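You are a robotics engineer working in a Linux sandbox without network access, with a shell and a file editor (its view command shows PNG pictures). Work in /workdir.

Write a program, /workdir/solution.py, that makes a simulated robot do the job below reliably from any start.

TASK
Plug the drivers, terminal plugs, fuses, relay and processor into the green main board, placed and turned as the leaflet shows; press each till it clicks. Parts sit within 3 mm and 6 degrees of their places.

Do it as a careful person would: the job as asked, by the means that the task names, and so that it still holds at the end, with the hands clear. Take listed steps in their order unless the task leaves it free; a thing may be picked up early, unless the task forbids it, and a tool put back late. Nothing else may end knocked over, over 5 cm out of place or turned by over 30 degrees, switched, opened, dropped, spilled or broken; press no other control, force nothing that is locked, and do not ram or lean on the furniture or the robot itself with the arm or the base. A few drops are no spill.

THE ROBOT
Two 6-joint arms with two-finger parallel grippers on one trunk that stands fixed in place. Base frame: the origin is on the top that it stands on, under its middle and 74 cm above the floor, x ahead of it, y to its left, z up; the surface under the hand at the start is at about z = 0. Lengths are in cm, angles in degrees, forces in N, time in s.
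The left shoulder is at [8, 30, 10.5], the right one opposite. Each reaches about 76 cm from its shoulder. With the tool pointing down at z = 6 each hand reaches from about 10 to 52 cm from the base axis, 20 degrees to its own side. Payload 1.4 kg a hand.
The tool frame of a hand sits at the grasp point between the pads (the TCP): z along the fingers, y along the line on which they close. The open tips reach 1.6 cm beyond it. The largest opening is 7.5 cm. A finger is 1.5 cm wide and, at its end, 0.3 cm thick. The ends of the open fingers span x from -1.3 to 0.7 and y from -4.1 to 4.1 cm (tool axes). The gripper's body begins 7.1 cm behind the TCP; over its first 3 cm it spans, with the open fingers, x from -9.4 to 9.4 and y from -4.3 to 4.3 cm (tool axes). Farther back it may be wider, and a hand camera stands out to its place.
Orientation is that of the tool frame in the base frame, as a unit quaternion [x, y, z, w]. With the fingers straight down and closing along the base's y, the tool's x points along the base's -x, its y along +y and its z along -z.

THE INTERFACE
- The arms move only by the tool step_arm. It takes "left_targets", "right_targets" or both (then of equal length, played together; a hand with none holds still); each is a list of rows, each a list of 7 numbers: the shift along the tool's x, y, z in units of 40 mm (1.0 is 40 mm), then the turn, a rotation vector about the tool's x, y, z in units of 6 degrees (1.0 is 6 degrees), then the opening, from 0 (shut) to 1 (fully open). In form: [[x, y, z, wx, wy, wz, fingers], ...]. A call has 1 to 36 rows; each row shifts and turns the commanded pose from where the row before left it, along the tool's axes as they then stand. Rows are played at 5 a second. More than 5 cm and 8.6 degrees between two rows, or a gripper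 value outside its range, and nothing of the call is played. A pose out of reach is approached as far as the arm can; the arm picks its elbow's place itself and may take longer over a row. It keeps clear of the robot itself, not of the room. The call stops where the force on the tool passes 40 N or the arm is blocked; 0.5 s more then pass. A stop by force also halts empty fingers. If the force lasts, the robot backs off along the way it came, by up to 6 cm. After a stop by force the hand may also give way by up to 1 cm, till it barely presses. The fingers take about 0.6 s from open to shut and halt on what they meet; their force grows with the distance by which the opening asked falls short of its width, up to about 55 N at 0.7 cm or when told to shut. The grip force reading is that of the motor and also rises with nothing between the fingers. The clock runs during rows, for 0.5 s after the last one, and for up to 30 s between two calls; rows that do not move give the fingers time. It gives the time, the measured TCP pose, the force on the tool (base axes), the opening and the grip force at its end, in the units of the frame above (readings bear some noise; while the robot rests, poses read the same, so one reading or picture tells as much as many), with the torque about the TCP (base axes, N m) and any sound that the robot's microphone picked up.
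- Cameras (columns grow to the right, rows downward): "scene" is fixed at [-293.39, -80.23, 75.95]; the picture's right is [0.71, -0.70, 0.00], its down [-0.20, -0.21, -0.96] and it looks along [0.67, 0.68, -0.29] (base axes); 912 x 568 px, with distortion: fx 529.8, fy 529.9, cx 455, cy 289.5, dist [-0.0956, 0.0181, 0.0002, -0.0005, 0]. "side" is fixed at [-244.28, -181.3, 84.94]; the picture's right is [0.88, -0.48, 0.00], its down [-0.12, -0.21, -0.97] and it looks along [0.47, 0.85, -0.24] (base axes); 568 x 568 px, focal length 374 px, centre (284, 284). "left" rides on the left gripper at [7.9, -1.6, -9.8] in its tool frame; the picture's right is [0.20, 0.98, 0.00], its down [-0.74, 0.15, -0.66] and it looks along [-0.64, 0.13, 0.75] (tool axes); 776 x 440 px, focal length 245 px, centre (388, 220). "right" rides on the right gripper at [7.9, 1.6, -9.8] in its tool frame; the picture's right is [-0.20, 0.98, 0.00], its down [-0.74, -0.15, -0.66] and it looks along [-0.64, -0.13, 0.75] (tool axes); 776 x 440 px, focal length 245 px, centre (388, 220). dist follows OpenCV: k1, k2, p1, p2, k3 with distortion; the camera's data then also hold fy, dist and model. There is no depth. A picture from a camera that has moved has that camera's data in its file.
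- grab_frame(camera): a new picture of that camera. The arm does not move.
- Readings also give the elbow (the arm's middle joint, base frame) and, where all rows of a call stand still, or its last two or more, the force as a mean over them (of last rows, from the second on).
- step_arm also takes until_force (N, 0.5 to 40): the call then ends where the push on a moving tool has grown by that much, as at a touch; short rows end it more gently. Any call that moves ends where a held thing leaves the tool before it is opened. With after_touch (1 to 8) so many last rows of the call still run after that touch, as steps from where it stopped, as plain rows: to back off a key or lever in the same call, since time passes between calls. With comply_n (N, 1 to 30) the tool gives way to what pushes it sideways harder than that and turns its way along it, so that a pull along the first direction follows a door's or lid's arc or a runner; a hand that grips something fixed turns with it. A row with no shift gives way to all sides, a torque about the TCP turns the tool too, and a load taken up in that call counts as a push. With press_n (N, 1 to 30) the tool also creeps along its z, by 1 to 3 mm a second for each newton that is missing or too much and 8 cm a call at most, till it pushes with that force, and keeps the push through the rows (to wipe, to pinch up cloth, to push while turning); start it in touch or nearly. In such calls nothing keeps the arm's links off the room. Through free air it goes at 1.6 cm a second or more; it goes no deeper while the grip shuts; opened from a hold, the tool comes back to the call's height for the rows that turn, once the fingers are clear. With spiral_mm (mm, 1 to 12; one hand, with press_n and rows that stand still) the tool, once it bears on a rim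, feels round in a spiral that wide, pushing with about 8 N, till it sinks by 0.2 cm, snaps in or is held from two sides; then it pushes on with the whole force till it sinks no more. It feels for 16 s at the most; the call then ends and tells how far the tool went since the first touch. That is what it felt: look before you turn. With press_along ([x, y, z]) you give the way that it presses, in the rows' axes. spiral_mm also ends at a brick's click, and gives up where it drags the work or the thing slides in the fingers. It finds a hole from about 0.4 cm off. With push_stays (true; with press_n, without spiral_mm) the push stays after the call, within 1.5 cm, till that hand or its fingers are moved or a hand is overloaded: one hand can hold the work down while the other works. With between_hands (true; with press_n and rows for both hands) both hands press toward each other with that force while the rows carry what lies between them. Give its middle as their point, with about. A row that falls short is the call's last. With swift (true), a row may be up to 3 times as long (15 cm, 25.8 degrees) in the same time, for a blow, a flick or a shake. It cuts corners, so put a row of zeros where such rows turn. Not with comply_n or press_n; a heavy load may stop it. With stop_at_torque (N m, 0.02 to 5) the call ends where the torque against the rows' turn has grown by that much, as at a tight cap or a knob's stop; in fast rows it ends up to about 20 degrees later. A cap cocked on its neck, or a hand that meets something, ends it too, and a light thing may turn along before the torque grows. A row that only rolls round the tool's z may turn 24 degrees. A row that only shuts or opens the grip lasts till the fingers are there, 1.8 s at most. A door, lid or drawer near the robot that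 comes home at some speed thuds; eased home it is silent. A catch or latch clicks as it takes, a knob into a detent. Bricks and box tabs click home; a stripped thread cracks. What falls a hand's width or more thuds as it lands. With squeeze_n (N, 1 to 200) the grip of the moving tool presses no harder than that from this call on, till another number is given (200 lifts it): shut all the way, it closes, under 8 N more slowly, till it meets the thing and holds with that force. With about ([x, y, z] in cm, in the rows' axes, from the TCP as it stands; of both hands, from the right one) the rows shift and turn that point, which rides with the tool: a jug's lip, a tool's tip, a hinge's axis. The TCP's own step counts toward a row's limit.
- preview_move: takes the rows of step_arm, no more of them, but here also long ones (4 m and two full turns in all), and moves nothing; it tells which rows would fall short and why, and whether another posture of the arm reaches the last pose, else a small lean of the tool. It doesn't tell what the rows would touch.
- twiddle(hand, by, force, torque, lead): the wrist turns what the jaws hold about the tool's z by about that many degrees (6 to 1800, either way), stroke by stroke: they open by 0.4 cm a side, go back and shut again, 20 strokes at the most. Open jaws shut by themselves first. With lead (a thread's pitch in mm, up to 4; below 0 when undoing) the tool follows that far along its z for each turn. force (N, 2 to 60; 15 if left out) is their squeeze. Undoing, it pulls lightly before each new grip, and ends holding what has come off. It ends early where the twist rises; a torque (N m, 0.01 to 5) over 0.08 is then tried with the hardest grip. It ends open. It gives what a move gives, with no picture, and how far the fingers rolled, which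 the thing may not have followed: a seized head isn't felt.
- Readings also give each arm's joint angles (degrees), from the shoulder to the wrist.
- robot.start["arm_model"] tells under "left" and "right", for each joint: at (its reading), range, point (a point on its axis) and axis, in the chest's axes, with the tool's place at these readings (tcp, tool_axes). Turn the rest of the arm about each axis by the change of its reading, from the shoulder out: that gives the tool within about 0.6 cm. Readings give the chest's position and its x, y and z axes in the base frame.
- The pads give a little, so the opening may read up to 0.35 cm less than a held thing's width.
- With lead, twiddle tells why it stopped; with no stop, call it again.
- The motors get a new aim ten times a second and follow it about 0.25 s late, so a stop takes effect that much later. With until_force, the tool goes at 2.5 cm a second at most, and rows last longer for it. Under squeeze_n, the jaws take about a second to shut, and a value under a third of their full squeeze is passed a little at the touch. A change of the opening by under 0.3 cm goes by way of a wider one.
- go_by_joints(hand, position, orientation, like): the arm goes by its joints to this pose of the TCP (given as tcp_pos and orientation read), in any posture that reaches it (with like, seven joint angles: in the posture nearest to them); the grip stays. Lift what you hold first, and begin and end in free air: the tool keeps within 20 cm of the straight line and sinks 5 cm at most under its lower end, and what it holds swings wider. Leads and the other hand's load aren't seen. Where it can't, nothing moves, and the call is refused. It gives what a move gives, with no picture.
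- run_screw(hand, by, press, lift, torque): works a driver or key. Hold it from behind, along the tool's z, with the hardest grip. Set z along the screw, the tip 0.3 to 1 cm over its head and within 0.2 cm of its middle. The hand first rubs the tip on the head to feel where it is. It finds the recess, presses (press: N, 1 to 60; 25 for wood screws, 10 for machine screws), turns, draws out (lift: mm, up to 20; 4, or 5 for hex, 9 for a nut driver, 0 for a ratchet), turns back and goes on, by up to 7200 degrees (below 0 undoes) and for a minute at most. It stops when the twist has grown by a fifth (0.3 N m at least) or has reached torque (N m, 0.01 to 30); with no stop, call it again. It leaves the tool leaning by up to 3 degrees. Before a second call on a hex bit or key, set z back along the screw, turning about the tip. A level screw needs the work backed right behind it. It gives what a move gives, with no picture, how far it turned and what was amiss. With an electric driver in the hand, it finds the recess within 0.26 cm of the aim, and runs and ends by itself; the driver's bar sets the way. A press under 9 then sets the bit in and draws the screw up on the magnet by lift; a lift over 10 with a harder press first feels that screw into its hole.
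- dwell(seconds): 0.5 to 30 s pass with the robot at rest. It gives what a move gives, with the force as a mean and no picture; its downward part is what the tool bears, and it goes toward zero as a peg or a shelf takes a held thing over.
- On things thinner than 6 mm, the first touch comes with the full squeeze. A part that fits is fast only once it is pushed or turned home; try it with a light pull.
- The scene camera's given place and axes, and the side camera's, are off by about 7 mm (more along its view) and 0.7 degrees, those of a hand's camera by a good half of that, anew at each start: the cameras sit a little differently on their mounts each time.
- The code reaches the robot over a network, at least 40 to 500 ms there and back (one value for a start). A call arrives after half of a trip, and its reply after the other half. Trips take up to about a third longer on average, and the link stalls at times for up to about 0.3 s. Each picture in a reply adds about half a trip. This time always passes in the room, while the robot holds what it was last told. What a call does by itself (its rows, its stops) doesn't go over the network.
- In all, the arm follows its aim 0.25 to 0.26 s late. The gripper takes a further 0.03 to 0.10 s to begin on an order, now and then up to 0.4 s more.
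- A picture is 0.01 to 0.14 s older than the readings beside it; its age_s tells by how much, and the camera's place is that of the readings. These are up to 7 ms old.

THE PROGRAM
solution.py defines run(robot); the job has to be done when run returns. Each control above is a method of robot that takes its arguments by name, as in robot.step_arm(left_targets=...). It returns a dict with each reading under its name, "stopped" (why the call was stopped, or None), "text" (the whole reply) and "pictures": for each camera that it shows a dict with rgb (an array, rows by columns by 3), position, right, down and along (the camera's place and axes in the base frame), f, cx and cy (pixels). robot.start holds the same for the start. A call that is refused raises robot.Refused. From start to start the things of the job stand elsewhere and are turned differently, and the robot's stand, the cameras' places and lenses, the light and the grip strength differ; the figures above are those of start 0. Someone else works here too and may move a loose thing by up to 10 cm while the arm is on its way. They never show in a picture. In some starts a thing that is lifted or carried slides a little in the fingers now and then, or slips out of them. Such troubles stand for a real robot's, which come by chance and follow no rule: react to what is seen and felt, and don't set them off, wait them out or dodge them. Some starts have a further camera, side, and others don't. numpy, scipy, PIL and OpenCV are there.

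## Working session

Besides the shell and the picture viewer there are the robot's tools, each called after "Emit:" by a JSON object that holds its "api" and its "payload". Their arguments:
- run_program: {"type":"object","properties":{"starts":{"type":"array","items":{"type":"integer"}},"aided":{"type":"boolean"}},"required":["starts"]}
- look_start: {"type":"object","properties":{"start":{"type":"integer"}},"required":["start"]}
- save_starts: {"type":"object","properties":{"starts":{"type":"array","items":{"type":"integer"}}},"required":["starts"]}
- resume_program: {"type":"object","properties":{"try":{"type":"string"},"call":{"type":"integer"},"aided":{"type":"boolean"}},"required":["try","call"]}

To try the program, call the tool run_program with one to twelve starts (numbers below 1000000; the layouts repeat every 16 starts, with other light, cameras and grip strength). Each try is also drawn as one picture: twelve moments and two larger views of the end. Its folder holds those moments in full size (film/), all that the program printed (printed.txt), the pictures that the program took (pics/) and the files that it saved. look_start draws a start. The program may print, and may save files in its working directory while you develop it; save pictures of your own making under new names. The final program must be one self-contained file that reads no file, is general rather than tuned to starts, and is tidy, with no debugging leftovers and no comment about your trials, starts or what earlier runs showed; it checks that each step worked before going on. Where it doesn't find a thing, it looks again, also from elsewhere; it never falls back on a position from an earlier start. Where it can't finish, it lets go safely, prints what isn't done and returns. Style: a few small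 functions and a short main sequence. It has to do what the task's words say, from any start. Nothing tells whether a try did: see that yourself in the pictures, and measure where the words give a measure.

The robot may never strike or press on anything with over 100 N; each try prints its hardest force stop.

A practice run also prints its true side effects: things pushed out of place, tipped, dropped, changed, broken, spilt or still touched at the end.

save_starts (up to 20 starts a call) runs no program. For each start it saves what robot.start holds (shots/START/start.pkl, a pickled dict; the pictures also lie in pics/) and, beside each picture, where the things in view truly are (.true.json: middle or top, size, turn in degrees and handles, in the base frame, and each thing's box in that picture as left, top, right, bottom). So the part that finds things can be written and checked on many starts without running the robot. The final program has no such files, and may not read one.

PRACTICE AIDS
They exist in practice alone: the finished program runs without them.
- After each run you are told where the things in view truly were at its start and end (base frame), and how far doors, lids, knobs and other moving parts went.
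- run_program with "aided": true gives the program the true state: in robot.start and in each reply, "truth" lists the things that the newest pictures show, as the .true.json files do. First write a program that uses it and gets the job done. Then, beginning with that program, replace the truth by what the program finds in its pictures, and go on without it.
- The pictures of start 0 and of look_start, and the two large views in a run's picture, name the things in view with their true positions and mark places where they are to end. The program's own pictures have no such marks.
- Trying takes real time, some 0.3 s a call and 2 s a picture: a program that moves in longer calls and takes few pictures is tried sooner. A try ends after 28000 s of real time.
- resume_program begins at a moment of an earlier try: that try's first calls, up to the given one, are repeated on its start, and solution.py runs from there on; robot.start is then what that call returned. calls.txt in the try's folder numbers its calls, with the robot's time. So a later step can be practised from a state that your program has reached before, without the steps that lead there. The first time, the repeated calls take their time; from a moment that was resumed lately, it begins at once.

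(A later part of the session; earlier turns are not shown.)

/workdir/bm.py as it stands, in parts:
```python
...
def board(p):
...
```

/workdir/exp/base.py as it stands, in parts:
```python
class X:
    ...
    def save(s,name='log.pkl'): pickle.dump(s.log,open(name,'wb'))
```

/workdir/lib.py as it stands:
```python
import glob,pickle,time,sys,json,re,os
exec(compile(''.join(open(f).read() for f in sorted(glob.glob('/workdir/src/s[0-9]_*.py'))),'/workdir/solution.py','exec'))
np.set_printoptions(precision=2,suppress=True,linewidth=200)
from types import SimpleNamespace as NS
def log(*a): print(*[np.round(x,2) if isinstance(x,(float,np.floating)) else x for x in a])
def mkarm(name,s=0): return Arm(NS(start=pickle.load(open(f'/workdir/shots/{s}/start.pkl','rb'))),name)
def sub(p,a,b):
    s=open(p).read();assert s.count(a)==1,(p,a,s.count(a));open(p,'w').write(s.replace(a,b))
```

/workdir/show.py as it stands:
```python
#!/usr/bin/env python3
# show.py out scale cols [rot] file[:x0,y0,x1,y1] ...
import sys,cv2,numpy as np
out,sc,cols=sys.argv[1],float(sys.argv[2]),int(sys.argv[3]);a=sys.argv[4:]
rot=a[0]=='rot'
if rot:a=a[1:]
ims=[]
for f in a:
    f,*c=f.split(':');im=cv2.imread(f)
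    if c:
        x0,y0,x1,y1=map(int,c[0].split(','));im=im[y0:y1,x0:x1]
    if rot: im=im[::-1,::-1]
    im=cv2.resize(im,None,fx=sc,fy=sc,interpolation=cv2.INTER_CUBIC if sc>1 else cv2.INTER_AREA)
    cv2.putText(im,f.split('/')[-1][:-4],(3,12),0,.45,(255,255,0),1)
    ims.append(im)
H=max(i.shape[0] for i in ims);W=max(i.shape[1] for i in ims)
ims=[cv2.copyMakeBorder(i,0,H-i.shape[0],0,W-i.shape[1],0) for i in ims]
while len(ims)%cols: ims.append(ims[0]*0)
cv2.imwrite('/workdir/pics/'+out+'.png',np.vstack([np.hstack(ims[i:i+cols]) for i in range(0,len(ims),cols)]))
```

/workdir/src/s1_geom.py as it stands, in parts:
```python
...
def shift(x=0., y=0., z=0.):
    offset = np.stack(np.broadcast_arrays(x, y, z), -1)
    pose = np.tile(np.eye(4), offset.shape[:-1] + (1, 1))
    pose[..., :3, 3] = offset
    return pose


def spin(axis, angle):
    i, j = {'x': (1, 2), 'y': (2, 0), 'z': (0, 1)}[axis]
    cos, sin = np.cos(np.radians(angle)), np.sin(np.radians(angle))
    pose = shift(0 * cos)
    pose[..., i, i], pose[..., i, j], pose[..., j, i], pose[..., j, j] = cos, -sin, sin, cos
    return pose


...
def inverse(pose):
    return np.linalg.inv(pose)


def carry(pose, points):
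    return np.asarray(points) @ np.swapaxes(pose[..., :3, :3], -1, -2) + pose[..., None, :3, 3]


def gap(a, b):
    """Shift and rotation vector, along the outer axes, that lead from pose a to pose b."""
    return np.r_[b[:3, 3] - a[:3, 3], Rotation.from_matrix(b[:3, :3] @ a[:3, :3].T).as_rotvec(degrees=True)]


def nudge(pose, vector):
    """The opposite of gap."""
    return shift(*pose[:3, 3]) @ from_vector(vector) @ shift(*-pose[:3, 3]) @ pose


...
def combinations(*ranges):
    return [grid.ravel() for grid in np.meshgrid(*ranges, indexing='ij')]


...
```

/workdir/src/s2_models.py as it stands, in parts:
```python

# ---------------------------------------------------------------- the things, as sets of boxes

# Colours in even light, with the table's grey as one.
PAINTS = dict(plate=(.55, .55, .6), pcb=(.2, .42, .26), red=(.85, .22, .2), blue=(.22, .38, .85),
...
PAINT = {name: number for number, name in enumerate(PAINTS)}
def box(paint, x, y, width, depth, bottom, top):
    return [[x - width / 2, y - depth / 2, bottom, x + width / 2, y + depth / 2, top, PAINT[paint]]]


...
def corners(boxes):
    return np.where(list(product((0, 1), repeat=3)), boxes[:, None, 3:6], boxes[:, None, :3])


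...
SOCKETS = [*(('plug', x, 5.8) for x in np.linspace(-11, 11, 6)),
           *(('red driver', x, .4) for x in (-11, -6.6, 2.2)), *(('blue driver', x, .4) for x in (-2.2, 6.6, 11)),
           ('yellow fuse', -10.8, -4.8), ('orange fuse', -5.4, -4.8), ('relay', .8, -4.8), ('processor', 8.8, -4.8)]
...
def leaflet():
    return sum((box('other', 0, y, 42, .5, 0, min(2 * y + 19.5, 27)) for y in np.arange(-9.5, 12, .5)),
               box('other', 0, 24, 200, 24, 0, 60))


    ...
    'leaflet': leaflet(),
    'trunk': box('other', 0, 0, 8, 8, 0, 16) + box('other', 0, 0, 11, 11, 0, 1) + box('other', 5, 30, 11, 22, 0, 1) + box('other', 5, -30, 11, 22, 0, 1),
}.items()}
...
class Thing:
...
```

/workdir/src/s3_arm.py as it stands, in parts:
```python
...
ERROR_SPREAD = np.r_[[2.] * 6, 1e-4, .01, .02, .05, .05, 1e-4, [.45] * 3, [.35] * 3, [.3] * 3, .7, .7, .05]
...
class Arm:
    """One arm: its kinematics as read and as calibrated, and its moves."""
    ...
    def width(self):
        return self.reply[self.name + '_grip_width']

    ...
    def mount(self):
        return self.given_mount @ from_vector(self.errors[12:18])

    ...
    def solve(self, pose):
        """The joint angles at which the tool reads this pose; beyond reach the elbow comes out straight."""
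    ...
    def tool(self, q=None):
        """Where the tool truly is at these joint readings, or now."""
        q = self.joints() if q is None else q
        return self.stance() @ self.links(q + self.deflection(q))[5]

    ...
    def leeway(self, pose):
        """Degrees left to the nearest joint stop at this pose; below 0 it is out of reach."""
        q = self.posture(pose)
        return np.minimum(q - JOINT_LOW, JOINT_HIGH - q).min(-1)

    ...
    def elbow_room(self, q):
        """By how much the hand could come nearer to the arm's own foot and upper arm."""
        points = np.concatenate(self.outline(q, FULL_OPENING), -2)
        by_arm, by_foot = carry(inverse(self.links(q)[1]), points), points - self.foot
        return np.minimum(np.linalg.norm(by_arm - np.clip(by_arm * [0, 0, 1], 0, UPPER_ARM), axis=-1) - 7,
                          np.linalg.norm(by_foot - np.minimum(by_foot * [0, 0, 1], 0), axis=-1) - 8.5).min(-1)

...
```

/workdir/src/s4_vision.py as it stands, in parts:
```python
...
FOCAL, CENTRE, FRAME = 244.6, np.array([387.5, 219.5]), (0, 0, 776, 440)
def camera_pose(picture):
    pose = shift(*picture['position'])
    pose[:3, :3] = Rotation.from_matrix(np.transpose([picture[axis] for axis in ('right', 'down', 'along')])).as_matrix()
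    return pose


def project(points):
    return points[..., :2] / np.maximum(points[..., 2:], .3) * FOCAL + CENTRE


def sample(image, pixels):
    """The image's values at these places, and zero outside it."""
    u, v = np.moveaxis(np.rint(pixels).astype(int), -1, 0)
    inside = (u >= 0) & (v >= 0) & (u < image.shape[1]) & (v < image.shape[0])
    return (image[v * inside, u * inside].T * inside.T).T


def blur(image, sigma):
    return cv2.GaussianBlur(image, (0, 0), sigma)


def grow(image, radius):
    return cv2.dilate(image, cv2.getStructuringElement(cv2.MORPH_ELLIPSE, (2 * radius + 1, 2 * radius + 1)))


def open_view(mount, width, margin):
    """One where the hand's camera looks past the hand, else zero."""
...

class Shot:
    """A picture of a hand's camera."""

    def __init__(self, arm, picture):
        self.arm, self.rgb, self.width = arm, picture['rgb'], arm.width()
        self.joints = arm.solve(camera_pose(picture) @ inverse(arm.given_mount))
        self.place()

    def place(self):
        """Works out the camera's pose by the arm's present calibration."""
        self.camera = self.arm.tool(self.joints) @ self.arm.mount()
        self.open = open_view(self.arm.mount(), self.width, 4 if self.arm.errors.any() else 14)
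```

Emit:
{"api": "run_program", "payload": {"starts": [0,4,6,7,12,13], "aided": true}}

```text
start 0: the program ran to its end; ended at 196 s after 107 calls; force stops 0; side effects: none; picture: runs/010_start0/film.png
truly, at the start (base frame, cm): green main board middle [39.7, 21.1, 1.4], turned 133.0 degrees; motor driver middle [43.5, 45.5, 1.2], turned -7.0 degrees; motor driver middle [54.9, 29.8, 1.2], turned -103.0 degrees; motor driver middle [45.9, 34.3, 1.2], turned -149.0 degrees; motor driver middle [75.9, 38.9, 1.2], turned -29.0 degrees; motor driver middle [73.5, 32.0, 1.2], turned 137.0 degrees; motor driver middle [71.1, 40.8, 1.1], turned 171.0 degrees; terminal plug middle [16.5, -5.5, 1.3], turned 104.0 degrees; terminal plug middle [60.2, 14.3, 0.7], turned -49.0 degrees; plug-in fuse middle [55.5, 11.6, 0.4], turned 167.0 degrees; plug-in fuse middle [66.2, 35.2, 1.8], turned -55.0 degrees; power relay middle [15.8, 10.0, 2.6], turned 153.0 degrees; processor module middle [12.0, 14.4, 1.0], turned -156.0 degrees; drive unit parts board middle [59.2, 39.1, 1.0], turned -135.0 degrees; drive unit parts board middle [23.1, 3.0, 1.0], turned -135.0 degrees; drive unit leaflet middle [62.1, -2.1, 13.3], turned -133.0 degrees
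truly, at the end (base frame, cm): green main board middle [34.7, 28.7, 1.4], turned 133.0 degrees; motor driver middle [43.5, 45.5, 1.2], turned -7.0 degrees; terminal plug middle [16.5, -5.5, 1.3], turned 104.0 degrees; terminal plug middle [60.2, 14.3, 0.7], turned -49.0 degrees; plug-in fuse middle [55.5, 11.6, 0.4], turned 167.0 degrees; power relay middle [15.8, 10.0, 2.6], turned 153.0 degrees; processor module middle [12.0, 14.4, 1.0], turned -156.0 degrees; drive unit parts board middle [59.2, 39.1, 1.0], turned -135.0 degrees; drive unit parts board middle [23.1, 3.0, 1.0], turned -135.0 degrees; drive unit leaflet middle [62.1, -2.1, 13.3], turned -133.0 degrees
truly, parts that move: brown mailer left outer wall turns from 90 (shut) to 0 (open) degrees: -0 at the start, -0 to -0 on the way, -0 at the end; brown mailer left inner wall turns from 90 (shut) to 0 (open) degrees: 0 at the start, 0 to 0 on the way, 0 at the end; brown mailer left lid wing turns from 90 (shut) to 0 (open) degrees: 0 at the start, 0 to 0 on the way, 0 at the end; brown mailer front wall turns from 90 (shut) to 0 (open) degrees: 0 at the start, 0 to 0 on the way, 0 at the end; brown mailer lid turns from 90 (shut) to 0 (open) degrees: -0 at the start, -0 to -0 on the way, -0 at the end
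26 things 195.3
real 333 s, cpu 10 s

start 4: the program ran to its end; ended at 174 s after 103 calls; force stops 0; side effects: none; picture: runs/010_start4/film.png
truly, at the start (base frame, cm): green main board middle [33.0, -32.0, 1.4], turned -45.0 degrees; motor driver middle [45.1, -22.2, 1.2], turned -143.0 degrees; motor driver middle [31.7, -13.9, 1.2], turned 48.0 degrees; motor driver middle [16.7, -0.2, 1.7], turned -163.0 degrees; motor driver middle [20.8, -37.9, 1.2], turned -17.0 degrees; motor driver middle [24.4, 3.0, 1.2], turned -167.0 degrees; motor driver middle [11.6, -7.8, 2.2], turned 85.0 degrees; terminal plug middle [47.6, -62.8, 0.7], turned -75.0 degrees; terminal plug middle [59.0, -36.2, 2.3], turned 46.0 degrees; terminal plug middle [38.2, -52.8, 1.3], turned 30.0 degrees; terminal plug middle [47.2, -50.1, 2.3], turned -131.0 degrees; terminal plug middle [59.5, -55.6, 0.7], turned -127.0 degrees; plug-in fuse middle [38.8, -18.0, 0.4], turned 77.0 degrees; plug-in fuse middle [16.8, -11.4, 1.4], turned -120.0 degrees; power relay middle [67.3, -36.9, 1.4], turned 143.0 degrees; processor module middle [64.3, -55.0, 1.0], turned -149.0 degrees
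truly, at the end (base frame, cm): green main board middle [33.0, -32.0, 1.4], turned -45.0 degrees; motor driver middle [45.1, -22.2, 1.2], turned -143.0 degrees; motor driver middle [31.7, -13.9, 1.2], turned 48.0 degrees; motor driver middle [16.7, -0.2, 1.7], turned -163.0 degrees; motor driver middle [20.8, -37.9, 1.2], turned -17.0 degrees; motor driver middle [24.4, 3.0, 1.2], turned -167.0 degrees; motor driver middle [11.6, -7.8, 2.2], turned 85.0 degrees; terminal plug middle [47.6, -62.8, 0.7], turned -75.0 degrees; terminal plug middle [59.0, -36.2, 2.3], turned 46.0 degrees; terminal plug middle [38.2, -52.8, 1.3], turned 30.0 degrees; terminal plug middle [47.2, -50.1, 2.3], turned -131.0 degrees; terminal plug middle [59.5, -55.6, 0.7], turned -127.0 degrees; plug-in fuse middle [38.8, -18.0, 0.4], turned 77.0 degrees; plug-in fuse middle [12.7, -16.3, 1.4], turned -111.0 degrees; power relay middle [67.3, -36.9, 1.4], turned 143.0 degrees; processor module middle [64.3, -55.0, 1.0], turned -149.0 degrees
19 things 173.5
real 290 s, cpu 9 s

start 6: the program ran to its end; ended at 199 s after 99 calls; force stops 0; side effects: none; picture: runs/010_start6/film.png
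truly, at the start (base frame, cm): green main board middle [25.7, -31.0, 1.4], turned -90.0 degrees; motor driver middle [42.8, -30.7, 1.2], turned 78.0 degrees; motor driver middle [11.5, -17.1, 1.2], turned -126.0 degrees; motor driver middle [19.7, -7.3, 2.1], turned 160.0 degrees; motor driver middle [36.0, -3.5, 2.1], turned -138.0 degrees; motor driver middle [37.4, -14.6, 1.3], turned -1.0 degrees; motor driver middle [44.5, -6.6, 1.2], turned 143.0 degrees; terminal plug middle [44.8, -63.3, 1.3], turned -62.0 degrees; terminal plug middle [39.6, -63.1, 2.3], turned -33.0 degrees; terminal plug middle [38.3, -44.9, 1.3], turned -118.0 degrees; terminal plug middle [46.0, -51.4, 0.7], turned 92.0 degrees; terminal plug middle [11.3, -43.6, 1.3], turned 135.0 degrees; terminal plug middle [38.5, -33.4, 1.3], turned -68.0 degrees; plug-in fuse middle [43.6, -18.6, 0.4], turned -143.0 degrees; plug-in fuse middle [13.0, 1.7, 0.4], turned -87.0 degrees; power relay middle [23.2, -47.5, 2.0], turned 78.0 degrees
truly, at the end (base frame, cm): green main board middle [25.7, -31.0, 1.4], turned -90.0 degrees; motor driver middle [42.8, -30.7, 1.2], turned 78.0 degrees; motor driver middle [11.5, -17.1, 1.2], turned -126.0 degrees; motor driver middle [19.7, -7.3, 2.1], turned 160.0 degrees; motor driver middle [36.0, -3.5, 2.1], turned -138.0 degrees; motor driver middle [37.4, -14.6, 1.3], turned -1.0 degrees; motor driver middle [44.5, -6.6, 1.2], turned 143.0 degrees; terminal plug middle [44.8, -63.3, 1.3], turned -62.0 degrees; terminal plug middle [39.6, -63.1, 2.3], turned -33.0 degrees; terminal plug middle [38.3, -44.9, 1.3], turned -118.0 degrees; terminal plug middle [46.0, -51.4, 0.7], turned 92.0 degrees; terminal plug middle [11.3, -43.6, 1.3], turned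 135.0 degrees; terminal plug middle [38.5, -33.4, 1.3], turned -68.0 degrees; plug-in fuse middle [43.6, -18.6, 0.4], turned -143.0 degrees; plug-in fuse middle [13.0, 1.7, 0.4], turned -87.0 degrees; power relay middle [23.2, -47.5, 2.0], turned 78.0 degrees
16 things 198.2
real 303 s, cpu 9 s

start 7: the program ran to its end; ended at 190 s after 103 calls; force stops 0; side effects: none; picture: runs/010_start7/film.png
truly, at the start (base frame, cm): green main board middle [29.2, 30.2, 1.4], turned 137.0 degrees; motor driver middle [72.3, 28.4, 1.2], turned 3.0 degrees; motor driver middle [51.7, 48.6, 2.2], turned -168.0 degrees; motor driver middle [66.3, 32.3, 2.2], turned -149.0 degrees; motor driver middle [55.2, 19.2, 1.2], turned -169.0 degrees; motor driver middle [44.1, 40.4, 1.2], turned 73.0 degrees; motor driver middle [49.9, 33.5, 1.2], turned -127.0 degrees; terminal plug middle [41.7, 1.0, 1.3], turned 29.0 degrees; terminal plug middle [35.0, -2.8, 2.3], turned -166.0 degrees; terminal plug middle [30.1, -1.5, 2.3], turned -47.0 degrees; terminal plug middle [42.5, -3.3, 1.3], turned -147.0 degrees; terminal plug middle [13.2, -2.1, 1.3], turned 91.0 degrees; plug-in fuse middle [66.1, 25.8, 0.9], turned 171.0 degrees; plug-in fuse middle [71.2, 48.6, 0.4], turned 148.0 degrees; power relay middle [11.7, 14.2, 1.6], turned 110.0 degrees; processor module middle [44.6, 8.6, 1.0], turned -150.0 degrees
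truly, at the end (base frame, cm): green main board middle [29.2, 30.2, 1.4], turned 137.0 degrees; motor driver middle [72.3, 28.4, 1.2], turned 3.0 degrees; motor driver middle [51.7, 48.6, 2.2], turned -168.0 degrees; motor driver middle [66.3, 32.3, 2.2], turned -149.0 degrees; motor driver middle [55.2, 19.2, 1.2], turned -169.0 degrees; motor driver middle [49.9, 33.5, 1.2], turned -127.0 degrees; terminal plug middle [41.7, 1.0, 1.3], turned 29.0 degrees; terminal plug middle [14.3, 3.5, 2.3], turned -16.0 degrees; terminal plug middle [35.0, -2.8, 2.3], turned -166.0 degrees; terminal plug middle [30.1, -1.5, 2.3], turned -47.0 degrees; terminal plug middle [42.5, -3.3, 1.3], turned -147.0 degrees; terminal plug middle [13.2, -2.1, 1.3], turned 91.0 degrees; plug-in fuse middle [66.1, 25.8, 0.9], turned 171.0 degrees; plug-in fuse middle [71.2, 48.6, 0.4], turned 148.0 degrees; power relay middle [11.7, 14.2, 1.6], turned 110.0 degrees; processor module middle [44.6, 8.6, 1.0], turned -150.0 degrees
17 things 189.8
real 320 s, cpu 9 s

start 12: the program ran to its end; ended at 252 s after 115 calls; force stops 0; side effects: none; picture: runs/010_start12/film.png
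truly, at the start (base frame, cm): green main board middle [32.1, -36.4, 1.4], turned 52.0 degrees; motor driver middle [45.3, -14.8, 1.2], turned 123.0 degrees; terminal plug middle [59.5, -27.3, 1.3], turned -32.0 degrees; terminal plug middle [39.9, -58.0, 1.3], turned -32.0 degrees; terminal plug middle [53.2, -22.5, 1.3], turned 134.0 degrees; terminal plug middle [50.1, -19.0, 1.3], turned -5.0 degrees; terminal plug middle [69.8, -50.3, 1.3], turned -134.0 degrees; power relay middle [64.2, -53.9, 1.6], turned -93.0 degrees; processor module middle [43.8, -62.7, 1.0], turned 47.0 degrees; drive unit parts board middle [53.5, -44.5, 1.0], turned -43.0 degrees; drive unit parts board middle [17.5, -11.5, 1.0], turned -45.0 degrees
truly, at the end (base frame, cm): green main board middle [32.1, -36.4, 1.4], turned 52.0 degrees; motor driver middle [1.1, -18.3, 1.2], turned -12.0 degrees; motor driver middle [14.5, 1.8, 1.2], turned 75.0 degrees; motor driver middle [45.3, -14.8, 1.2], turned 123.0 degrees; motor driver middle [7.4, -6.6, 1.2], turned -99.0 degrees; terminal plug middle [69.8, -50.3, 1.3], turned -134.0 degrees; plug-in fuse middle [22.6, 0.4, 1.4], turned 145.0 degrees; plug-in fuse middle [21.7, -5.8, 1.4], turned 86.0 degrees; power relay middle [64.2, -53.9, 1.6], turned -93.0 degrees; processor module middle [43.8, -62.7, 1.0], turned 47.0 degrees; drive unit parts board middle [17.5, -11.5, 1.0], turned -45.0 degrees
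truly, parts that move: brown mailer left outer wall turns from 90 (shut) to 0 (open) degrees: -0 at the start, -0 to -0 on the way, -0 at the end; brown mailer left inner wall turns from 90 (shut) to 0 (open) degrees: 0 at the start, 0 to 0 on the way, 0 at the end; brown mailer lid turns from 90 (shut) to 0 (open) degrees: -0 at the start, -0 to -0 on the way, -0 at the end
25 things 250.6
real 416 s, cpu 11 s

start 13: the program ran to its end; ended at 166 s after 103 calls; force stops 0; side effects: none; picture: runs/010_start13/film.png
truly, at the start (base frame, cm): green main board middle [22.4, -40.6, 1.4], turned 60.0 degrees; motor driver middle [16.1, -11.9, 2.2], turned 61.0 degrees; motor driver middle [34.3, -6.3, 1.1], turned -177.0 degrees; motor driver middle [30.4, -13.3, 1.2], turned 141.0 degrees; motor driver middle [43.8, -13.5, 1.2], turned 64.0 degrees; motor driver middle [18.2, -3.7, 2.3], turned 177.0 degrees; motor driver middle [12.9, -0.5, 1.2], turned -4.0 degrees; terminal plug middle [37.3, -53.2, 1.3], turned 46.0 degrees; terminal plug middle [48.4, -30.7, 1.3], turned -149.0 degrees; terminal plug middle [47.1, -37.8, 0.7], turned -118.0 degrees; terminal plug middle [64.6, -50.8, 1.3], turned 84.0 degrees; terminal plug middle [42.1, -50.5, 2.3], turned -139.0 degrees; terminal plug middle [54.7, -41.1, 2.3], turned -83.0 degrees; plug-in fuse middle [40.4, -20.4, 0.4], turned -154.0 degrees; plug-in fuse middle [37.3, -22.6, 0.4], turned 38.0 degrees; power relay middle [43.4, -62.9, 1.6], turned -89.0 degrees
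truly, at the end (base frame, cm): green main board middle [22.4, -40.6, 1.4], turned 60.0 degrees; motor driver middle [16.1, -11.9, 2.2], turned 61.0 degrees; motor driver middle [34.3, -6.3, 1.1], turned -177.0 degrees; motor driver middle [30.4, -13.3, 1.2], turned 141.0 degrees; motor driver middle [43.8, -13.5, 1.2], turned 64.0 degrees; motor driver middle [18.2, -3.7, 2.3], turned 177.0 degrees; motor driver middle [12.9, -0.5, 1.2], turned -4.0 degrees; terminal plug middle [36.2, -47.8, 0.7], turned 51.0 degrees; terminal plug middle [48.4, -30.7, 1.3], turned -149.0 degrees; terminal plug middle [47.1, -37.8, 0.7], turned -118.0 degrees; terminal plug middle [64.6, -50.8, 1.3], turned 84.0 degrees; terminal plug middle [42.1, -50.5, 2.3], turned -139.0 degrees; terminal plug middle [54.7, -41.1, 2.3], turned -83.0 degrees; plug-in fuse middle [40.4, -20.4, 0.4], turned -154.0 degrees; plug-in fuse middle [37.3, -22.6, 0.4], turned 38.0 degrees; power relay middle [43.4, -62.9, 1.6], turned -89.0 degrees
17 things 166.2
real 293 s, cpu 9 s
```

```bash
cd /workdir; tail -n 5 runs/010*/log.txt
```

```text
==> runs/010_start0/log.txt <==


==> runs/010_start12/log.txt <==


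==> runs/010_start13/log.txt <==


==> runs/010_start4/log.txt <==


==> runs/010_start6/log.txt <==


==> runs/010_start7/log.txt <==
```

```bash
cd /workdir && cat > t.py <<'E'
from lib import *
for s in(0,4,6,7,12,13):
    st,R=pickle.load(open(f'runs/010_start{s}/rec.pkl','rb'));h,tags,K=pickle.load(open(f'runs/010_start{s}/tags.pkl','rb'));seen=set();print('--',s)
    for i,(n,k,r) in enumerate(R):
        for t in r.get('truth') or []:
            key=(t['name'],*np.round(t['centre']).tolist())
            if key not in seen:
                seen.add(key)
                if i>14 or 'unit' in t['name']:print(i,key,t['yaw'],t['tilt'],R[i-1][2].get('t'),R[i-3][2].get(h+'_tcp_pos'),R[i-1][2].get(h+'_tcp_pos'))
E
python3 t.py; ls runs/010_start13/pics | grep png | tr '\n' ' '
```

```text
-- 0
0 ('drive unit parts board', 59.0, 39.0, 1.0) -135.0 0 None None None
0 ('drive unit parts board', 23.0, 3.0, 1.0) -135.0 0 None None None
0 ('drive unit leaflet', 62.0, -2.0, 13.0) -133.0 0 None None None
000_left.png 000_right.png 000_scene.png 000_side.png 006_right.png 008_right.png 011_right.png 013_right.png 016_right.png 018_right.png 021_right.png 023_right.png 026_right.png 029_right.png 031_right.png 034_right.png 037_right.png 039_right.png 042_right.png 044_right.png 047_right.png 050_right.png 052_right.png 055_right.png 057_right.png 060_right.png 062_right.png 065_right.png 067_right.png 070_right.png 072_right.png 075_right.png 077_right.png 080_right.png 082_right.png 084_right.png 087_right.png 089_right.png 091_right.png 094_right.png 096_right.png 098_right.png 101_right.png 103_right.png 105_right.png 108_right.png 110_right.png 112_right.png 115_right.png 117_right.png 119_right.png 121_right.png 124_right.png 126_right.png Traceback (most recent call last):
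  File "/workdir/t.py", line 9, in <module>
    if i>14 or 'unit' in t['name']:print(i,key,t['yaw'],t['tilt'],R[i-1][2].get('t'),R[i-3][2].get(h+'_tcp_pos'),R[i-1][2].get(h+'_tcp_pos'))
                                               ~^^^^^^^
KeyError: 'yaw'
```

```bash
cd /workdir && sed -i "s/t\['yaw'\],t\['tilt'\]/t.get('yaw'),t.get('tilt')/; s/if key not in seen:/if key not in seen and abs(t['centre'][0])<100 and abs(t['centre'][1])<100:/" t.py; python3 t.py; head -12 runs/010_start13/calls.txt
```

```text
-- 0
0 ('drive unit parts board', 59.0, 39.0, 1.0) -135.0 0 None None None
0 ('drive unit parts board', 23.0, 3.0, 1.0) -135.0 0 None None None
0 ('drive unit leaflet', 62.0, -2.0, 13.0) -133.0 0 None None None
17 ('brown mailer left outer wall', 38.0, 21.0, -34.0) None None None None None
17 ('brown mailer left inner wall', 33.0, 26.0, -34.0) None None None None None
19 ('green main board', 35.0, 29.0, 1.0) 133.0 0 None None None
28 ('brown mailer left lid wing', 51.0, 32.0, -34.0) None None 51.6 [48.43, 22.05, 8.93] [48.71, 22.96, 9.51]
39 ('stock carton', 21.0, -5.0, -30.0) -45.0 0 None None None
61 ('brown mailer front wall', 40.0, 6.0, -34.0) None None None None None
71 ('brown mailer lid', 59.0, 24.0, -34.0) None None None None None
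-- 4
99 ('plug-in fuse', 17.0, -12.0, 1.0) -121.0 90 None None None
100 ('plug-in fuse', 16.0, -12.0, 1.0) -121.0 90 169.4 [20.8, 5.42, 7.99] [15.23, -9.83, 7.65]
101 ('plug-in fuse', 13.0, -16.0, 1.0) -111.0 90 None None None
-- 6
-- 7
-- 12
0 ('drive unit parts board', 18.0, -12.0, 1.0) -45.0 0 None None None
0 ('drive unit parts board', 54.0, -44.0, 1.0) -43.0 0 None None None
5 ('drive unit leaflet', 64.0, -14.0, 13.0) -44.0 0 None [18.75, -62.99, 11.96] None
17 ('brown mailer left outer wall', 36.0, -33.0, -34.0) None None None None None
19 ('brown mailer left inner wall', 31.0, -38.0, -34.0) None None None None None
34 ('stock carton', 62.0, -50.0, -30.0) 45.0 0 70.4 [47.42, -13.63, 22.61] [54.39, -40.03, 11.82]
95 ('brown mailer lid', 32.0, -12.0, -34.0) None None None None None
97 ('plug-in fuse', 22.0, -6.0, 1.0) 86.0 90 None None None
-- 13
29 ('terminal plug', 36.0, -48.0, 1.0) 51.0 90 None None None
1 0.8 s step_arm
2 1.9 s step_arm
3 2.6 s go_by_joints
4 5.6 s step_arm
5 5.7 s grab_frame
6 8.6 s step_arm
7 8.7 s grab_frame
8 11.0 s step_arm
9 11.1 s grab_frame
10 14.4 s step_arm
11 14.5 s grab_frame
12 18.1 s step_arm
```

```bash
cd /workdir && f=$(ls runs/010_start13/pics/*.png | grep -v 000_ | head -18); ./show.py a 0.5 4 rot $f
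```

```text
(no output)
```

View /workdir/pics/a.png

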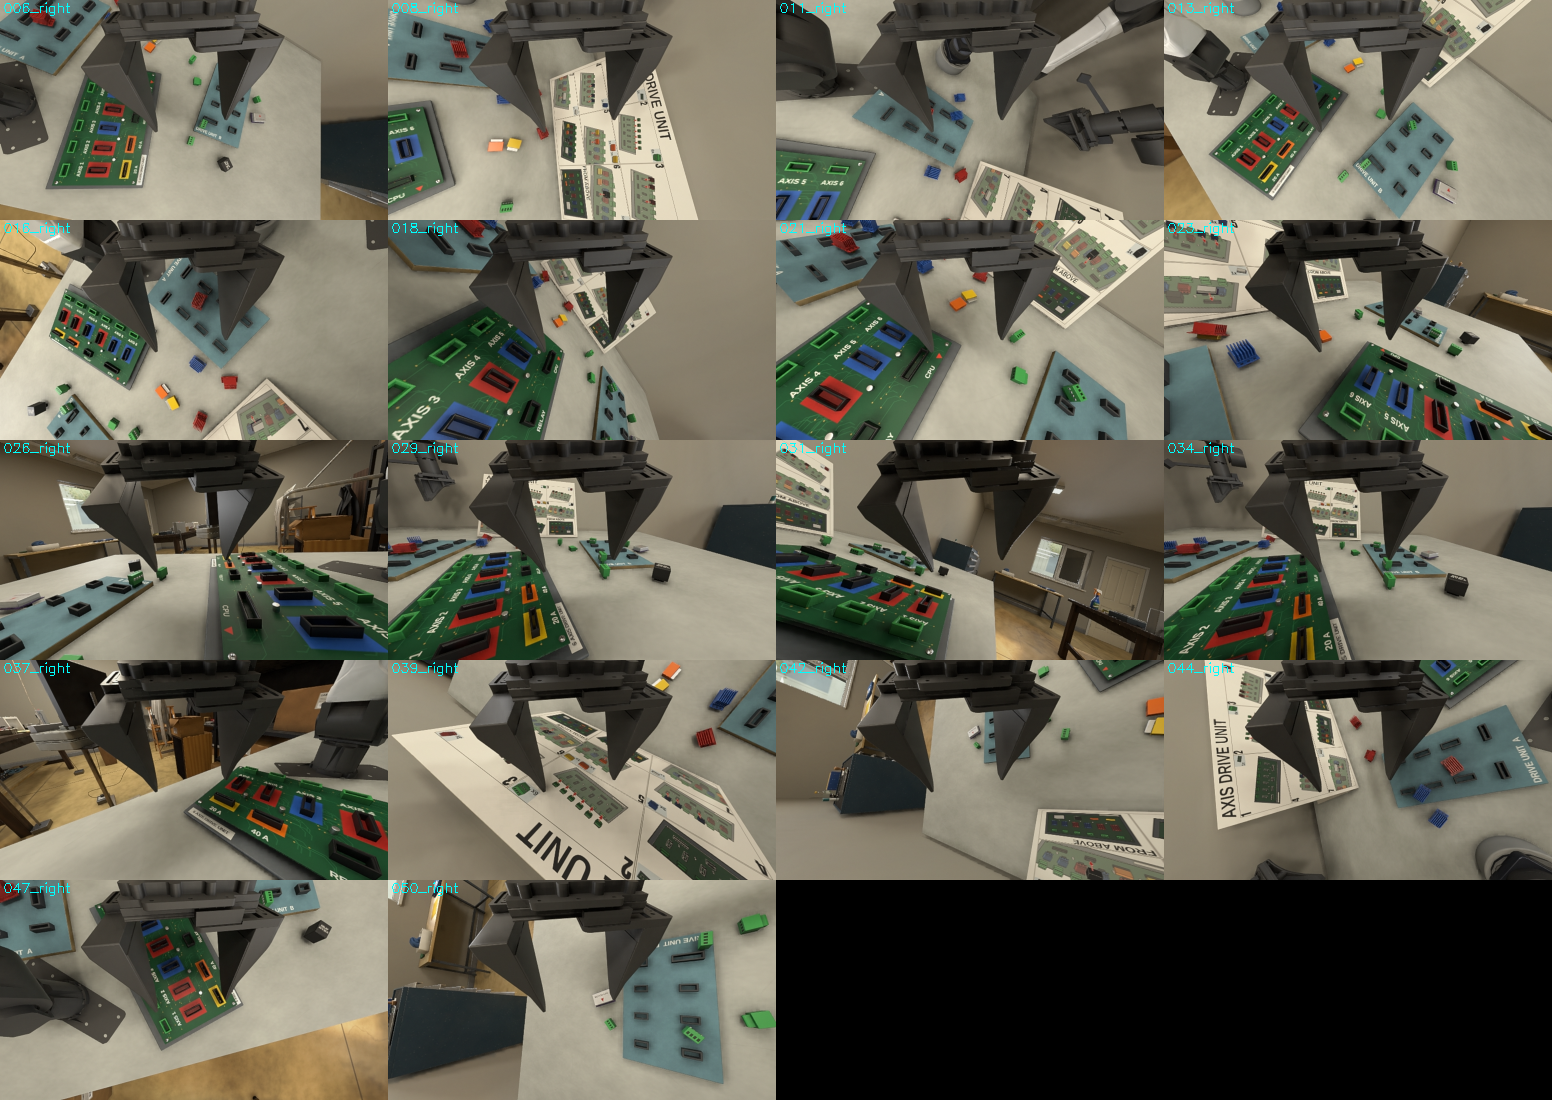

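```bash
cd /workdir
python3 - <<'E'
from lib import sub
sub('src/s2_models.py',open('src/s2_models.py').read().split('as sets of boxes\n\n')[1].split('PAINT = ')[0],'''# The ranges of hue, saturation and brightness in which each paint shows, with the table's grey as white.
PAINTS = dict(red=(-12, 10, .42, 1, .2, 2), orange=(15, 32, .5, 1, .45, 2), yellow=(39, 58, .55, 1, .45, 2),
              green=(100, 138, .35, 1, .15, 2), blue=(212, 236, .42, 1, .2, 2), purple=(245, 300, .2, .7, .15, 1),
              black=(-180, 540, 0, .4, 0, .35), slate=(-180, 540, 0, .4, 0, .55), plate=(-180, 540, 0, .2, .1, .8),
              metal=(-180, 540, 0, .2, .3, 2), white=(-180, 540, 0, .2, .45, 2), gold=(25, 55, .35, .9, .1, 1.2),
              wood=(25, 55, .3, .8, .15, .9), pcb=(120, 160, .25, .8, .15, .75), teal=(180, 212, .18, .55, .35, 1.3),
              table=(-180, 540, 0, .2, .35, 2))
''')
for a in ["box('other', 0, y","box('other', 0, 24","box('other', 0, 0, 8","box('other', 0, 0, 11","box('other', 5, 30","box('other', 5, -30"]: sub('src/s2_models.py',a,a.replace('other','slate'))
s=open('src/s4_vision.py').read().split('class Shot')[0]
s+='''@cache
def palette(white):
    """For each paint and each colour code, how well the colour suits the paint, from zero to one."""
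    colours = np.float32(np.stack(combinations(*[np.arange(1.5, 256, 4)] * 3), -1) / white)
    hue, saturation, brightness = cv2.cvtColor(colours[None], cv2.COLOR_RGB2HSV)[0].T

    def within(values, low, high, soft):
        return np.clip(1 + np.minimum(values - low, high - values) / soft, 0, 1)

    return np.array([within((hue + 35) % 360 - 35, h0, h1, 9) * within(saturation, s0, s1, .13)
                     * within(brightness, v0, v1, .05 + .25 * brightness) for h0, h1, s0, s1, v0, v1 in PAINTS.values()])


class Shot:
    """A picture of a hand's camera."""

    def __init__(self, arm, picture, white=None):
        self.arm, self.rgb, self.width = arm, picture['rgb'], arm.width()
        self.joints = arm.solve(camera_pose(picture) @ inverse(arm.given_mount))
        self.place()
        self.white = white or table_grey([self])

    def place(self):
        """Works out the camera's pose by the arm's present calibration."""
        self.camera = self.arm.tool(self.joints) @ self.arm.mount()
        self.open = open_view(self.arm.mount(), self.width, 4 if self.arm.errors.any() else 14)

    def pixels(self, points):
        return project(carry(inverse(self.camera), points))

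    def codes(self):
        return np.int32(self.rgb >> 2) @ np.int32([4096, 64, 1])

    def likeness(self, paint):
        return palette(self.white)[PAINT[paint]][self.codes()]

    def window(self, thing, margin):
        pixels = self.pixels(carry(thing.pose, corners(thing.boxes))).reshape(-1, 2)
        size = np.array(FRAME[2:])
        return (*np.int32(np.clip(pixels.min(0) - margin, 0, size - 8)), *np.int32(np.clip(pixels.max(0) + margin, 8, size)))


def table_grey(shots):
    """The commonest pale colour straight below the camera."""
    spread = np.stack(combinations(np.arange(-20, 20), np.arange(-20, 20), [0]), -1)
    colours = np.float32(np.vstack([sample(shot.rgb * shot.open[..., None], shot.pixels(spread + shot.camera[:3, 3] * [1, 1, 0]))
                                    for shot in shots]))
    pale = colours[(np.ptp(colours, axis=1) < .3 * colours.mean(1)) & (colours.mean(1) > 60)]
    return tuple(np.median(pale, 0)) if len(pale) > 20 else (150., 150., 150.)


def crop(image, window):
    return image[window[1]:window[3], window[0]:window[2]]


# ---------------------------------------------------------------- comparing pictures with the boxes

def render(things, camera, window=FRAME, fine=1):
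    """For each pixel, or each of fine x fine parts of it: the depth, and the face (3 x paint + axis, or -1)."""
    u, v = (np.float32((np.arange(window[i] * fine, window[i + 2] * fine) + .5) / fine - .5 - CENTRE[i]) / FOCAL
            for i in (0, 1))
    depth, face = np.full((len(v), len(u)), np.inf, np.float32), np.full((len(v), len(u)), -1, np.int16)
    for thing in things:
        pose = inverse(camera) @ thing.pose
        axes, eye = np.float32(pose[:3, :3, None, None]), inverse(pose)[:3, 3]
        slope = 1 / (axes[0] * u + (axes[1] * v[:, None] + axes[2]) + 1e-12)
        pixels = np.maximum((project(carry(pose, corners(thing.boxes))) - window[:2] + .5) * fine, 0).astype(int)
        for block, (u0, v0), (u1, v1) in zip(thing.boxes, pixels.min(1), pixels.max(1) + 1):
            area = np.s_[..., v0:v1, u0:u1]
            low, high = (np.float32(side - eye)[:, None, None] * slope[area] for side in (block[:3], block[3:6]))
            entry = np.minimum(low, high)
            near = entry.max(0)
            hit = (near <= np.maximum(low, high).min(0)) & (near < depth[area]) & (near > 0)
            np.copyto(depth[area], near, where=hit)
            np.copyto(face[area], np.where(entry[2] == near, np.int16(2), entry[1] == near) + np.int16(3 * block[6]), where=hit)
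    return depth, face


def smooth(image, weight, sigma):
    return blur(image * weight[..., None], sigma) / (blur(weight, sigma)[..., None] + 1e-6)


def imitate(seen, usable, face, fine):
    """Paints the faces in the colours that they have in the picture, before what surrounds them there."""
    def shrink(image):
        return cv2.resize(image, usable.shape[::-1], interpolation=cv2.INTER_AREA)

    cover = shrink(np.float32(face >= 0))
    ground = (1 - cover)[..., None] * smooth(seen, (1 - grow(np.ceil(cover), 2)) * usable, 2.5)
    faces = face[fine // 2::fine, fine // 2::fine]
    inside = (faces >= 0) & (usable > 0)
    colours = np.zeros((3 * len(PAINTS) + 1, 3), np.float32)
    counts = np.bincount(faces[inside], minlength=len(colours))[:, None]
    for _ in range(3):
        rest = (seen - blur(shrink(colours[face]) + ground, .75))[inside]
        colours += np.stack([np.bincount(faces[inside], channel, len(colours)) for channel in rest.T], 1) / (counts + 1)
    return blur(shrink(colours[face]) + ground, .75)


def compare(shot, thing, others, sigma, fine):
    """The normal equations for the nudge that makes the thing's edges meet those in the picture."""
    window = shot.window(thing, 8)
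    seen = crop(shot.rgb, window) / np.float32(shot.white)
    depth, face = render([thing], shot.camera, window, fine)
    depth = -grow(-depth[fine // 2::fine, fine // 2::fine], 3)
    hidden = -grow(-render(others, shot.camera, window)[0], 2) < depth
    usable = np.float32(crop(shot.open, window) * ~(hidden & (depth < 1e3)))
    weight = usable * (depth < 1e3)
    drawn, seen = (smooth(image, weight, sigma) - smooth(image, weight, 3 * sigma + 2)
                   for image in (imitate(seen, usable, face, fine), seen))
    contrast = grow((drawn ** 2).sum(2), 2)
    edges = (weight > 0) & (contrast > .001)
    if edges.sum() < 30:
        return np.zeros((6, 7)), 0.
    ray = np.c_[(np.argwhere(edges)[:, ::-1] + window[:2] - CENTRE) / FOCAL, np.ones(edges.sum())]
    across, down = (cv2.Sobel(drawn, -1, *order, scale=FOCAL / 8)[edges] for order in ((1, 0), (0, 1)))
    slope = np.stack([across, down, -across * ray[:, :1] - down * ray[:, 1:2]], 2) / depth[edges][:, None, None]
    slope = -slope @ shot.camera[:3, :3].T
    lever = carry(shot.camera, ray * depth[edges][:, None]) - thing.pose[:3, 3]
    rest = (seen - drawn)[edges]
    rows = np.concatenate([slope, np.radians(np.cross(lever[:, None], slope)), rest[..., None]], 2)
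    misfit = (rest ** 2).sum(1)
    rows = (rows / np.sqrt(1 + misfit / (3 * np.median(misfit) + contrast[edges] / 4))[:, None, None]).reshape(-1, 7)
    return rows[:, :6].T @ rows, 1 - misfit.sum() / (seen[edges] ** 2).sum()


def fit(shots, thing, blurs, others=(), fine=2, stiffness=(.1, .1, .1, 1e-4, 1e-4, 1e-4)):
    """Moves a thing till it matches the pictures; gives it, and the share of their pattern that it explains."""
    for sigma in blurs:
        equations, shares = zip(*(compare(shot, thing, others, sigma, fine) for shot in shots))
        equations = sum(equations)
        thing = Thing(thing.kind, nudge(thing.pose, np.linalg.solve(equations[:, :6] + np.diag(stiffness), equations[:, 6])))
    return thing, np.mean(shares)


# ---------------------------------------------------------------- finding the large things

CHART = np.stack(np.meshgrid(np.arange(-20, 100, .5), np.arange(-100, 100, .5), [0.], indexing='ij'), -1)[:, :, 0]


def locate(shots, marks, step=4, shun=None):
    """The level pose at which the marks (paint, point, weight) best lie on their paints, and how well they do."""
    charts = {}
    for paint in {paint for paint, _, _ in marks}:
        images = [(shot.likeness(paint) - .4) * shot.open for shot in shots]
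        for z in {point[2] for name, point, _ in marks if name == paint}:
            pixels = [shot.pixels(CHART + [0, 0, z]) for shot in shots]
            charts[paint, z] = blur(sum(map(sample, images, pixels)) / np.float32(
                .5 + sum(sample(shot.open, at) for shot, at in zip(shots, pixels))), 1)
    best = (-np.inf, None)
    for yaw in range(0, 360, step):
        score = sum(weight * np.roll(charts[paint, point[2]], np.int32(np.rint(-2 * carry(spin('z', yaw), [point])[0, :2])), (0, 1))
                    for paint, point, weight in marks) / sum(abs(weight) for _, _, weight in marks)
        if shun is not None:
            score[np.linalg.norm(CHART - shun[:3, 3], axis=-1) < 15] = -1
        if score.max() > best[0]:
            best = score.max(), shift(*CHART.reshape(-1, 3)[score.argmax()]) @ spin('z', yaw)
    return best[::-1]


BOARD_MARKS = [*((kind.split()[0], (x + dx, y + dy, 1.8), 2) for kind, x, y in SOCKETS if 'driver' in kind
                 for dx, dy in product((-1, 1), (-1.3, 1.3))),
               *((kind.split()[0], (x, y + dy, 1.8), 2) for kind, x, y in SOCKETS if 'fuse' in kind for dy in (-.6, .6)),
               *(('pcb', (x, y, 1.8), 1) for x in np.linspace(-13.2, 13.2, 7) for y in (-6.7, .4, 4.3, 6.7)),
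               *(('pcb', (x, y, 1.8), -1) for x, y in [*product((-11, -4, 4, 11), (-8.5, 8.5)), *product((-15, 15), (-5, 0, 5))])]
'''
open('src/s4_vision.py','w').write(s)
E
cat >> lib.py <<'E'
def load(run):
    """arm, shots (with .truth, .call, .tag)"""
    d=glob.glob(f'/workdir/runs/{run}')[0];st,R=pickle.load(open(d+'/rec.pkl','rb'))
    G=[(i+1,r) for i,(n,k,r) in enumerate(R) if n=='grab_frame'];h=list(G[-1][1]['pictures'])[0]
    arm=Arm(NS(start=st),h);F=[f for f in sorted(glob.glob(d+'/pics/*.png'),key=lambda f:int(f.split('/')[-1].split('_')[0])) if '/000_' not in f];S=[]
    tags=dict(pickle.load(open(d+'/tags.pkl','rb'))[1]) if os.path.exists(d+'/tags.pkl') else {}
    if os.path.exists(d+'/errors.npy'): arm.errors=np.load(d+'/errors.npy')
    for (i,r),f in zip(G,F):
        arm.reply=next((c for n,k,c in R[i-1::-1] if h+'_grip_width' in c),st)
        s=Shot(arm,dict(r['pictures'][h],rgb=cv2.imread(f)[...,::-1].copy()),(150,150,150));s.truth=r.get('truth');s.call=i;s.tag=tags.get(i);s.file=f;S.append(s)
    w=table_grey(S[:5])
    for s in S: s.white=w
    return arm,S
RUNS=['008_start1']+[f'010_start{s}' for s in(0,4,6,7,12,13)]
def wire(shot,things,col=(255,255,0),k=1,im=None):
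    im=cv2.resize(shot.rgb,None,fx=k,fy=k,interpolation=cv2.INTER_CUBIC) if im is None else im
    f=render(things,shot.camera,FRAME,k)[1];e=(f!=np.roll(f,1,0))|(f!=np.roll(f,1,1));im[e]=col;return im
def montage(ims,cols,name='a',size=None):
    if size: ims=[cv2.resize(i,size,interpolation=cv2.INTER_AREA) for i in ims]
    ims=list(ims)+[ims[0]*0]*(-len(ims)%cols)
    cv2.imwrite(f'/workdir/pics/{name}.png',np.vstack([np.hstack(ims[i:i+cols]) for i in range(0,len(ims),cols)])[...,::-1])
E
cat > t.py <<'E'
from lib import *
def calibrate(arm,sights,board):
    q=np.array([s.joints for s,_ in sights]);seen=[p for _,p in sights]
    def res(v):
        arm.errors=v[3:]*ERROR_SPREAD;B=board@shift(v[0],v[1])@spin('z',v[2])
        return np.array([gap(B,c@p)/[.05,.05,.05,.15,.15,.15] for c,p in zip(arm.tool(q)@arm.mount(),seen)]),B
    r=least_squares(lambda v:np.r_[res(v)[0].ravel(),v[3:]],np.r_[0,0,0,arm.errors/ERROR_SPREAD],loss='soft_l1',f_scale=2)
    return res(r.x)
for run in RUNS:
    arm,S=load(run);t=time.time();print(run,np.array(S[0].white))
    sights=[]
    for s in S[:18]:
        if run=='010_start0' and s.call<20: continue
        p,sc=locate([s],BOARD_MARKS)
        if sc<.1: continue
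        b,share=fit([s],Thing('main board',p),(6,5,4,3,2,1.5,1,.6),fine=1)
        print('  ',s.call,round(sc,2),round(share,2),gap(p,b.pose))
        if share>.6: sights.append((s,inverse(s.camera)@b.pose));B=p
    e,B=calibrate(arm,sights,B);print(np.abs(e).max(1),'\n',arm.errors.reshape(4,6),gap(np.eye(4),B),[(t['centre'],t['yaw']) for t in S[12].truth if 'main' in t['name']],time.time()-t)
    np.save(f'runs/{run}/errors.npy',arm.errors)
E
python3 t.py
```

```text
008_start1 [157. 154. 144.]
   5 0.16 0.6 [ 0.14 -0.05  0.02 -0.54 -0.66  1.6 ]
   7 0.1 0.55 [ 0.09 -0.24 -0.18 -1.59  1.47 -2.41]
   11 0.13 0.59 [ 0.06  0.21 -0.61 -1.4   1.01  1.66]
   13 0.13 0.65 [-0.13  0.09  0.19 -1.03 -0.92 -2.37]
   25 0.1 0.63 [-0.19 -0.13  0.12  0.63 -1.6   5.76]
[0.18 0.17] 
 [[ 0.    0.61  0.06  1.08  0.21  0.62]
 [ 0.    0.    0.    0.01 -0.02  0.  ]
 [ 0.07 -0.02 -0.12  0.01  0.15  0.09]
 [ 0.   -0.    0.02  0.07 -0.51 -0.  ]] [  37.74   23.28    0.     -0.     -0.   -137.65] [([38.1, 23.1, 1.4], -138.0)] 8.912405967712402
010_start0 [133. 126. 117.]Traceback (most recent call last):
  File "/workdir/t.py", line 19, in <module>
    e,B=calibrate(arm,sights,B);print(np.abs(e).max(1),'\n',arm.errors.reshape(4,6),gap(np.eye(4),B),[(t['centre'],t['yaw']) for t in S[12].truth if 'main' in t['name']],time.time()-t)
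        ~~~~~~~~~^^^^^^^^^^^^^^
  File "/workdir/t.py", line 7, in calibrate
    r=least_squares(lambda v:np.r_[res(v)[0].ravel(),v[3:]],np.r_[0,0,0,arm.errors/ERROR_SPREAD],loss='soft_l1',f_scale=2)
    return func(*args, **kwargs)
    vector_fun = VectorFunction(
        fun_wrapped,
    ...<6 lines>...
        workers=workers
    )
    self._update_fun()
    ~~~~~~~~~~~~~~~~^^
    self.f = self.fun_wrapped(xp_copy(self.x))
             ~~~~~~~~~~~~~~~~^^^^^^^^^^^^^^^^^
    return np.atleast_1d(self.fun(x))
                         ~~~~~~~~^^^
    return self.f(x, *self.args, **self.kwargs)
           ~~~~~~^^^^^^^^^^^^^^^^^^^^^^^^^^^^^^
  File "/workdir/t.py", line 7, in <lambda>
    r=least_squares(lambda v:np.r_[res(v)[0].ravel(),v[3:]],np.r_[0,0,0,arm.errors/ERROR_SPREAD],loss='soft_l1',f_scale=2)
                                   ~~~^^^
  File "/workdir/t.py", line 6, in res
    return np.array([gap(B,c@p)/[.05,.05,.05,.15,.15,.15] for c,p in zip(arm.tool(q)@arm.mount(),seen)]),B
                                                                         ~~~~~~~~^^^
  File "/workdir/solution.py", line 277, in tool
    def stance(self):
    
  File "/workdir/solution.py", line 268, in deflection
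    levers = [np.cross(hand - frame[..., :3, 3], frame[..., :3, axis])[..., 2]
             ^^^^^^^^^^^^^
  File "/workdir/solution.py", line 244, in links
    for step in (shift(2) @ spin('y', b), shift(z=UPPER_ARM) @ spin('y', c - 90),
    ^^^^^^^^^^^^^^^^
ValueError: not enough values to unpack (expected 6, got 0)
```

```bash
cd /workdir && rm -f runs/*/errors.npy; cat > t2.py <<'E'
from lib import *
ims=[]
for run,i in(('008_start1',0),('010_start0',16),('010_start12',3)):
    arm,S=load(run);s=S[i];p,sc=locate([s],BOARD_MARKS);print(sc)
    im=wire(s,[Thing('main board',p)]);o=open_view(arm.mount(),7.5,0);im[o!=grow(o,1)]=(255,0,255)
    ims+=[im,np.uint8(255*np.dstack([s.likeness(k) for k in('red','pcb','blue')]))]
montage(ims,2)
E
python3 t2.py
```

```text
0.017778808
0.017828232
0.01856491
```

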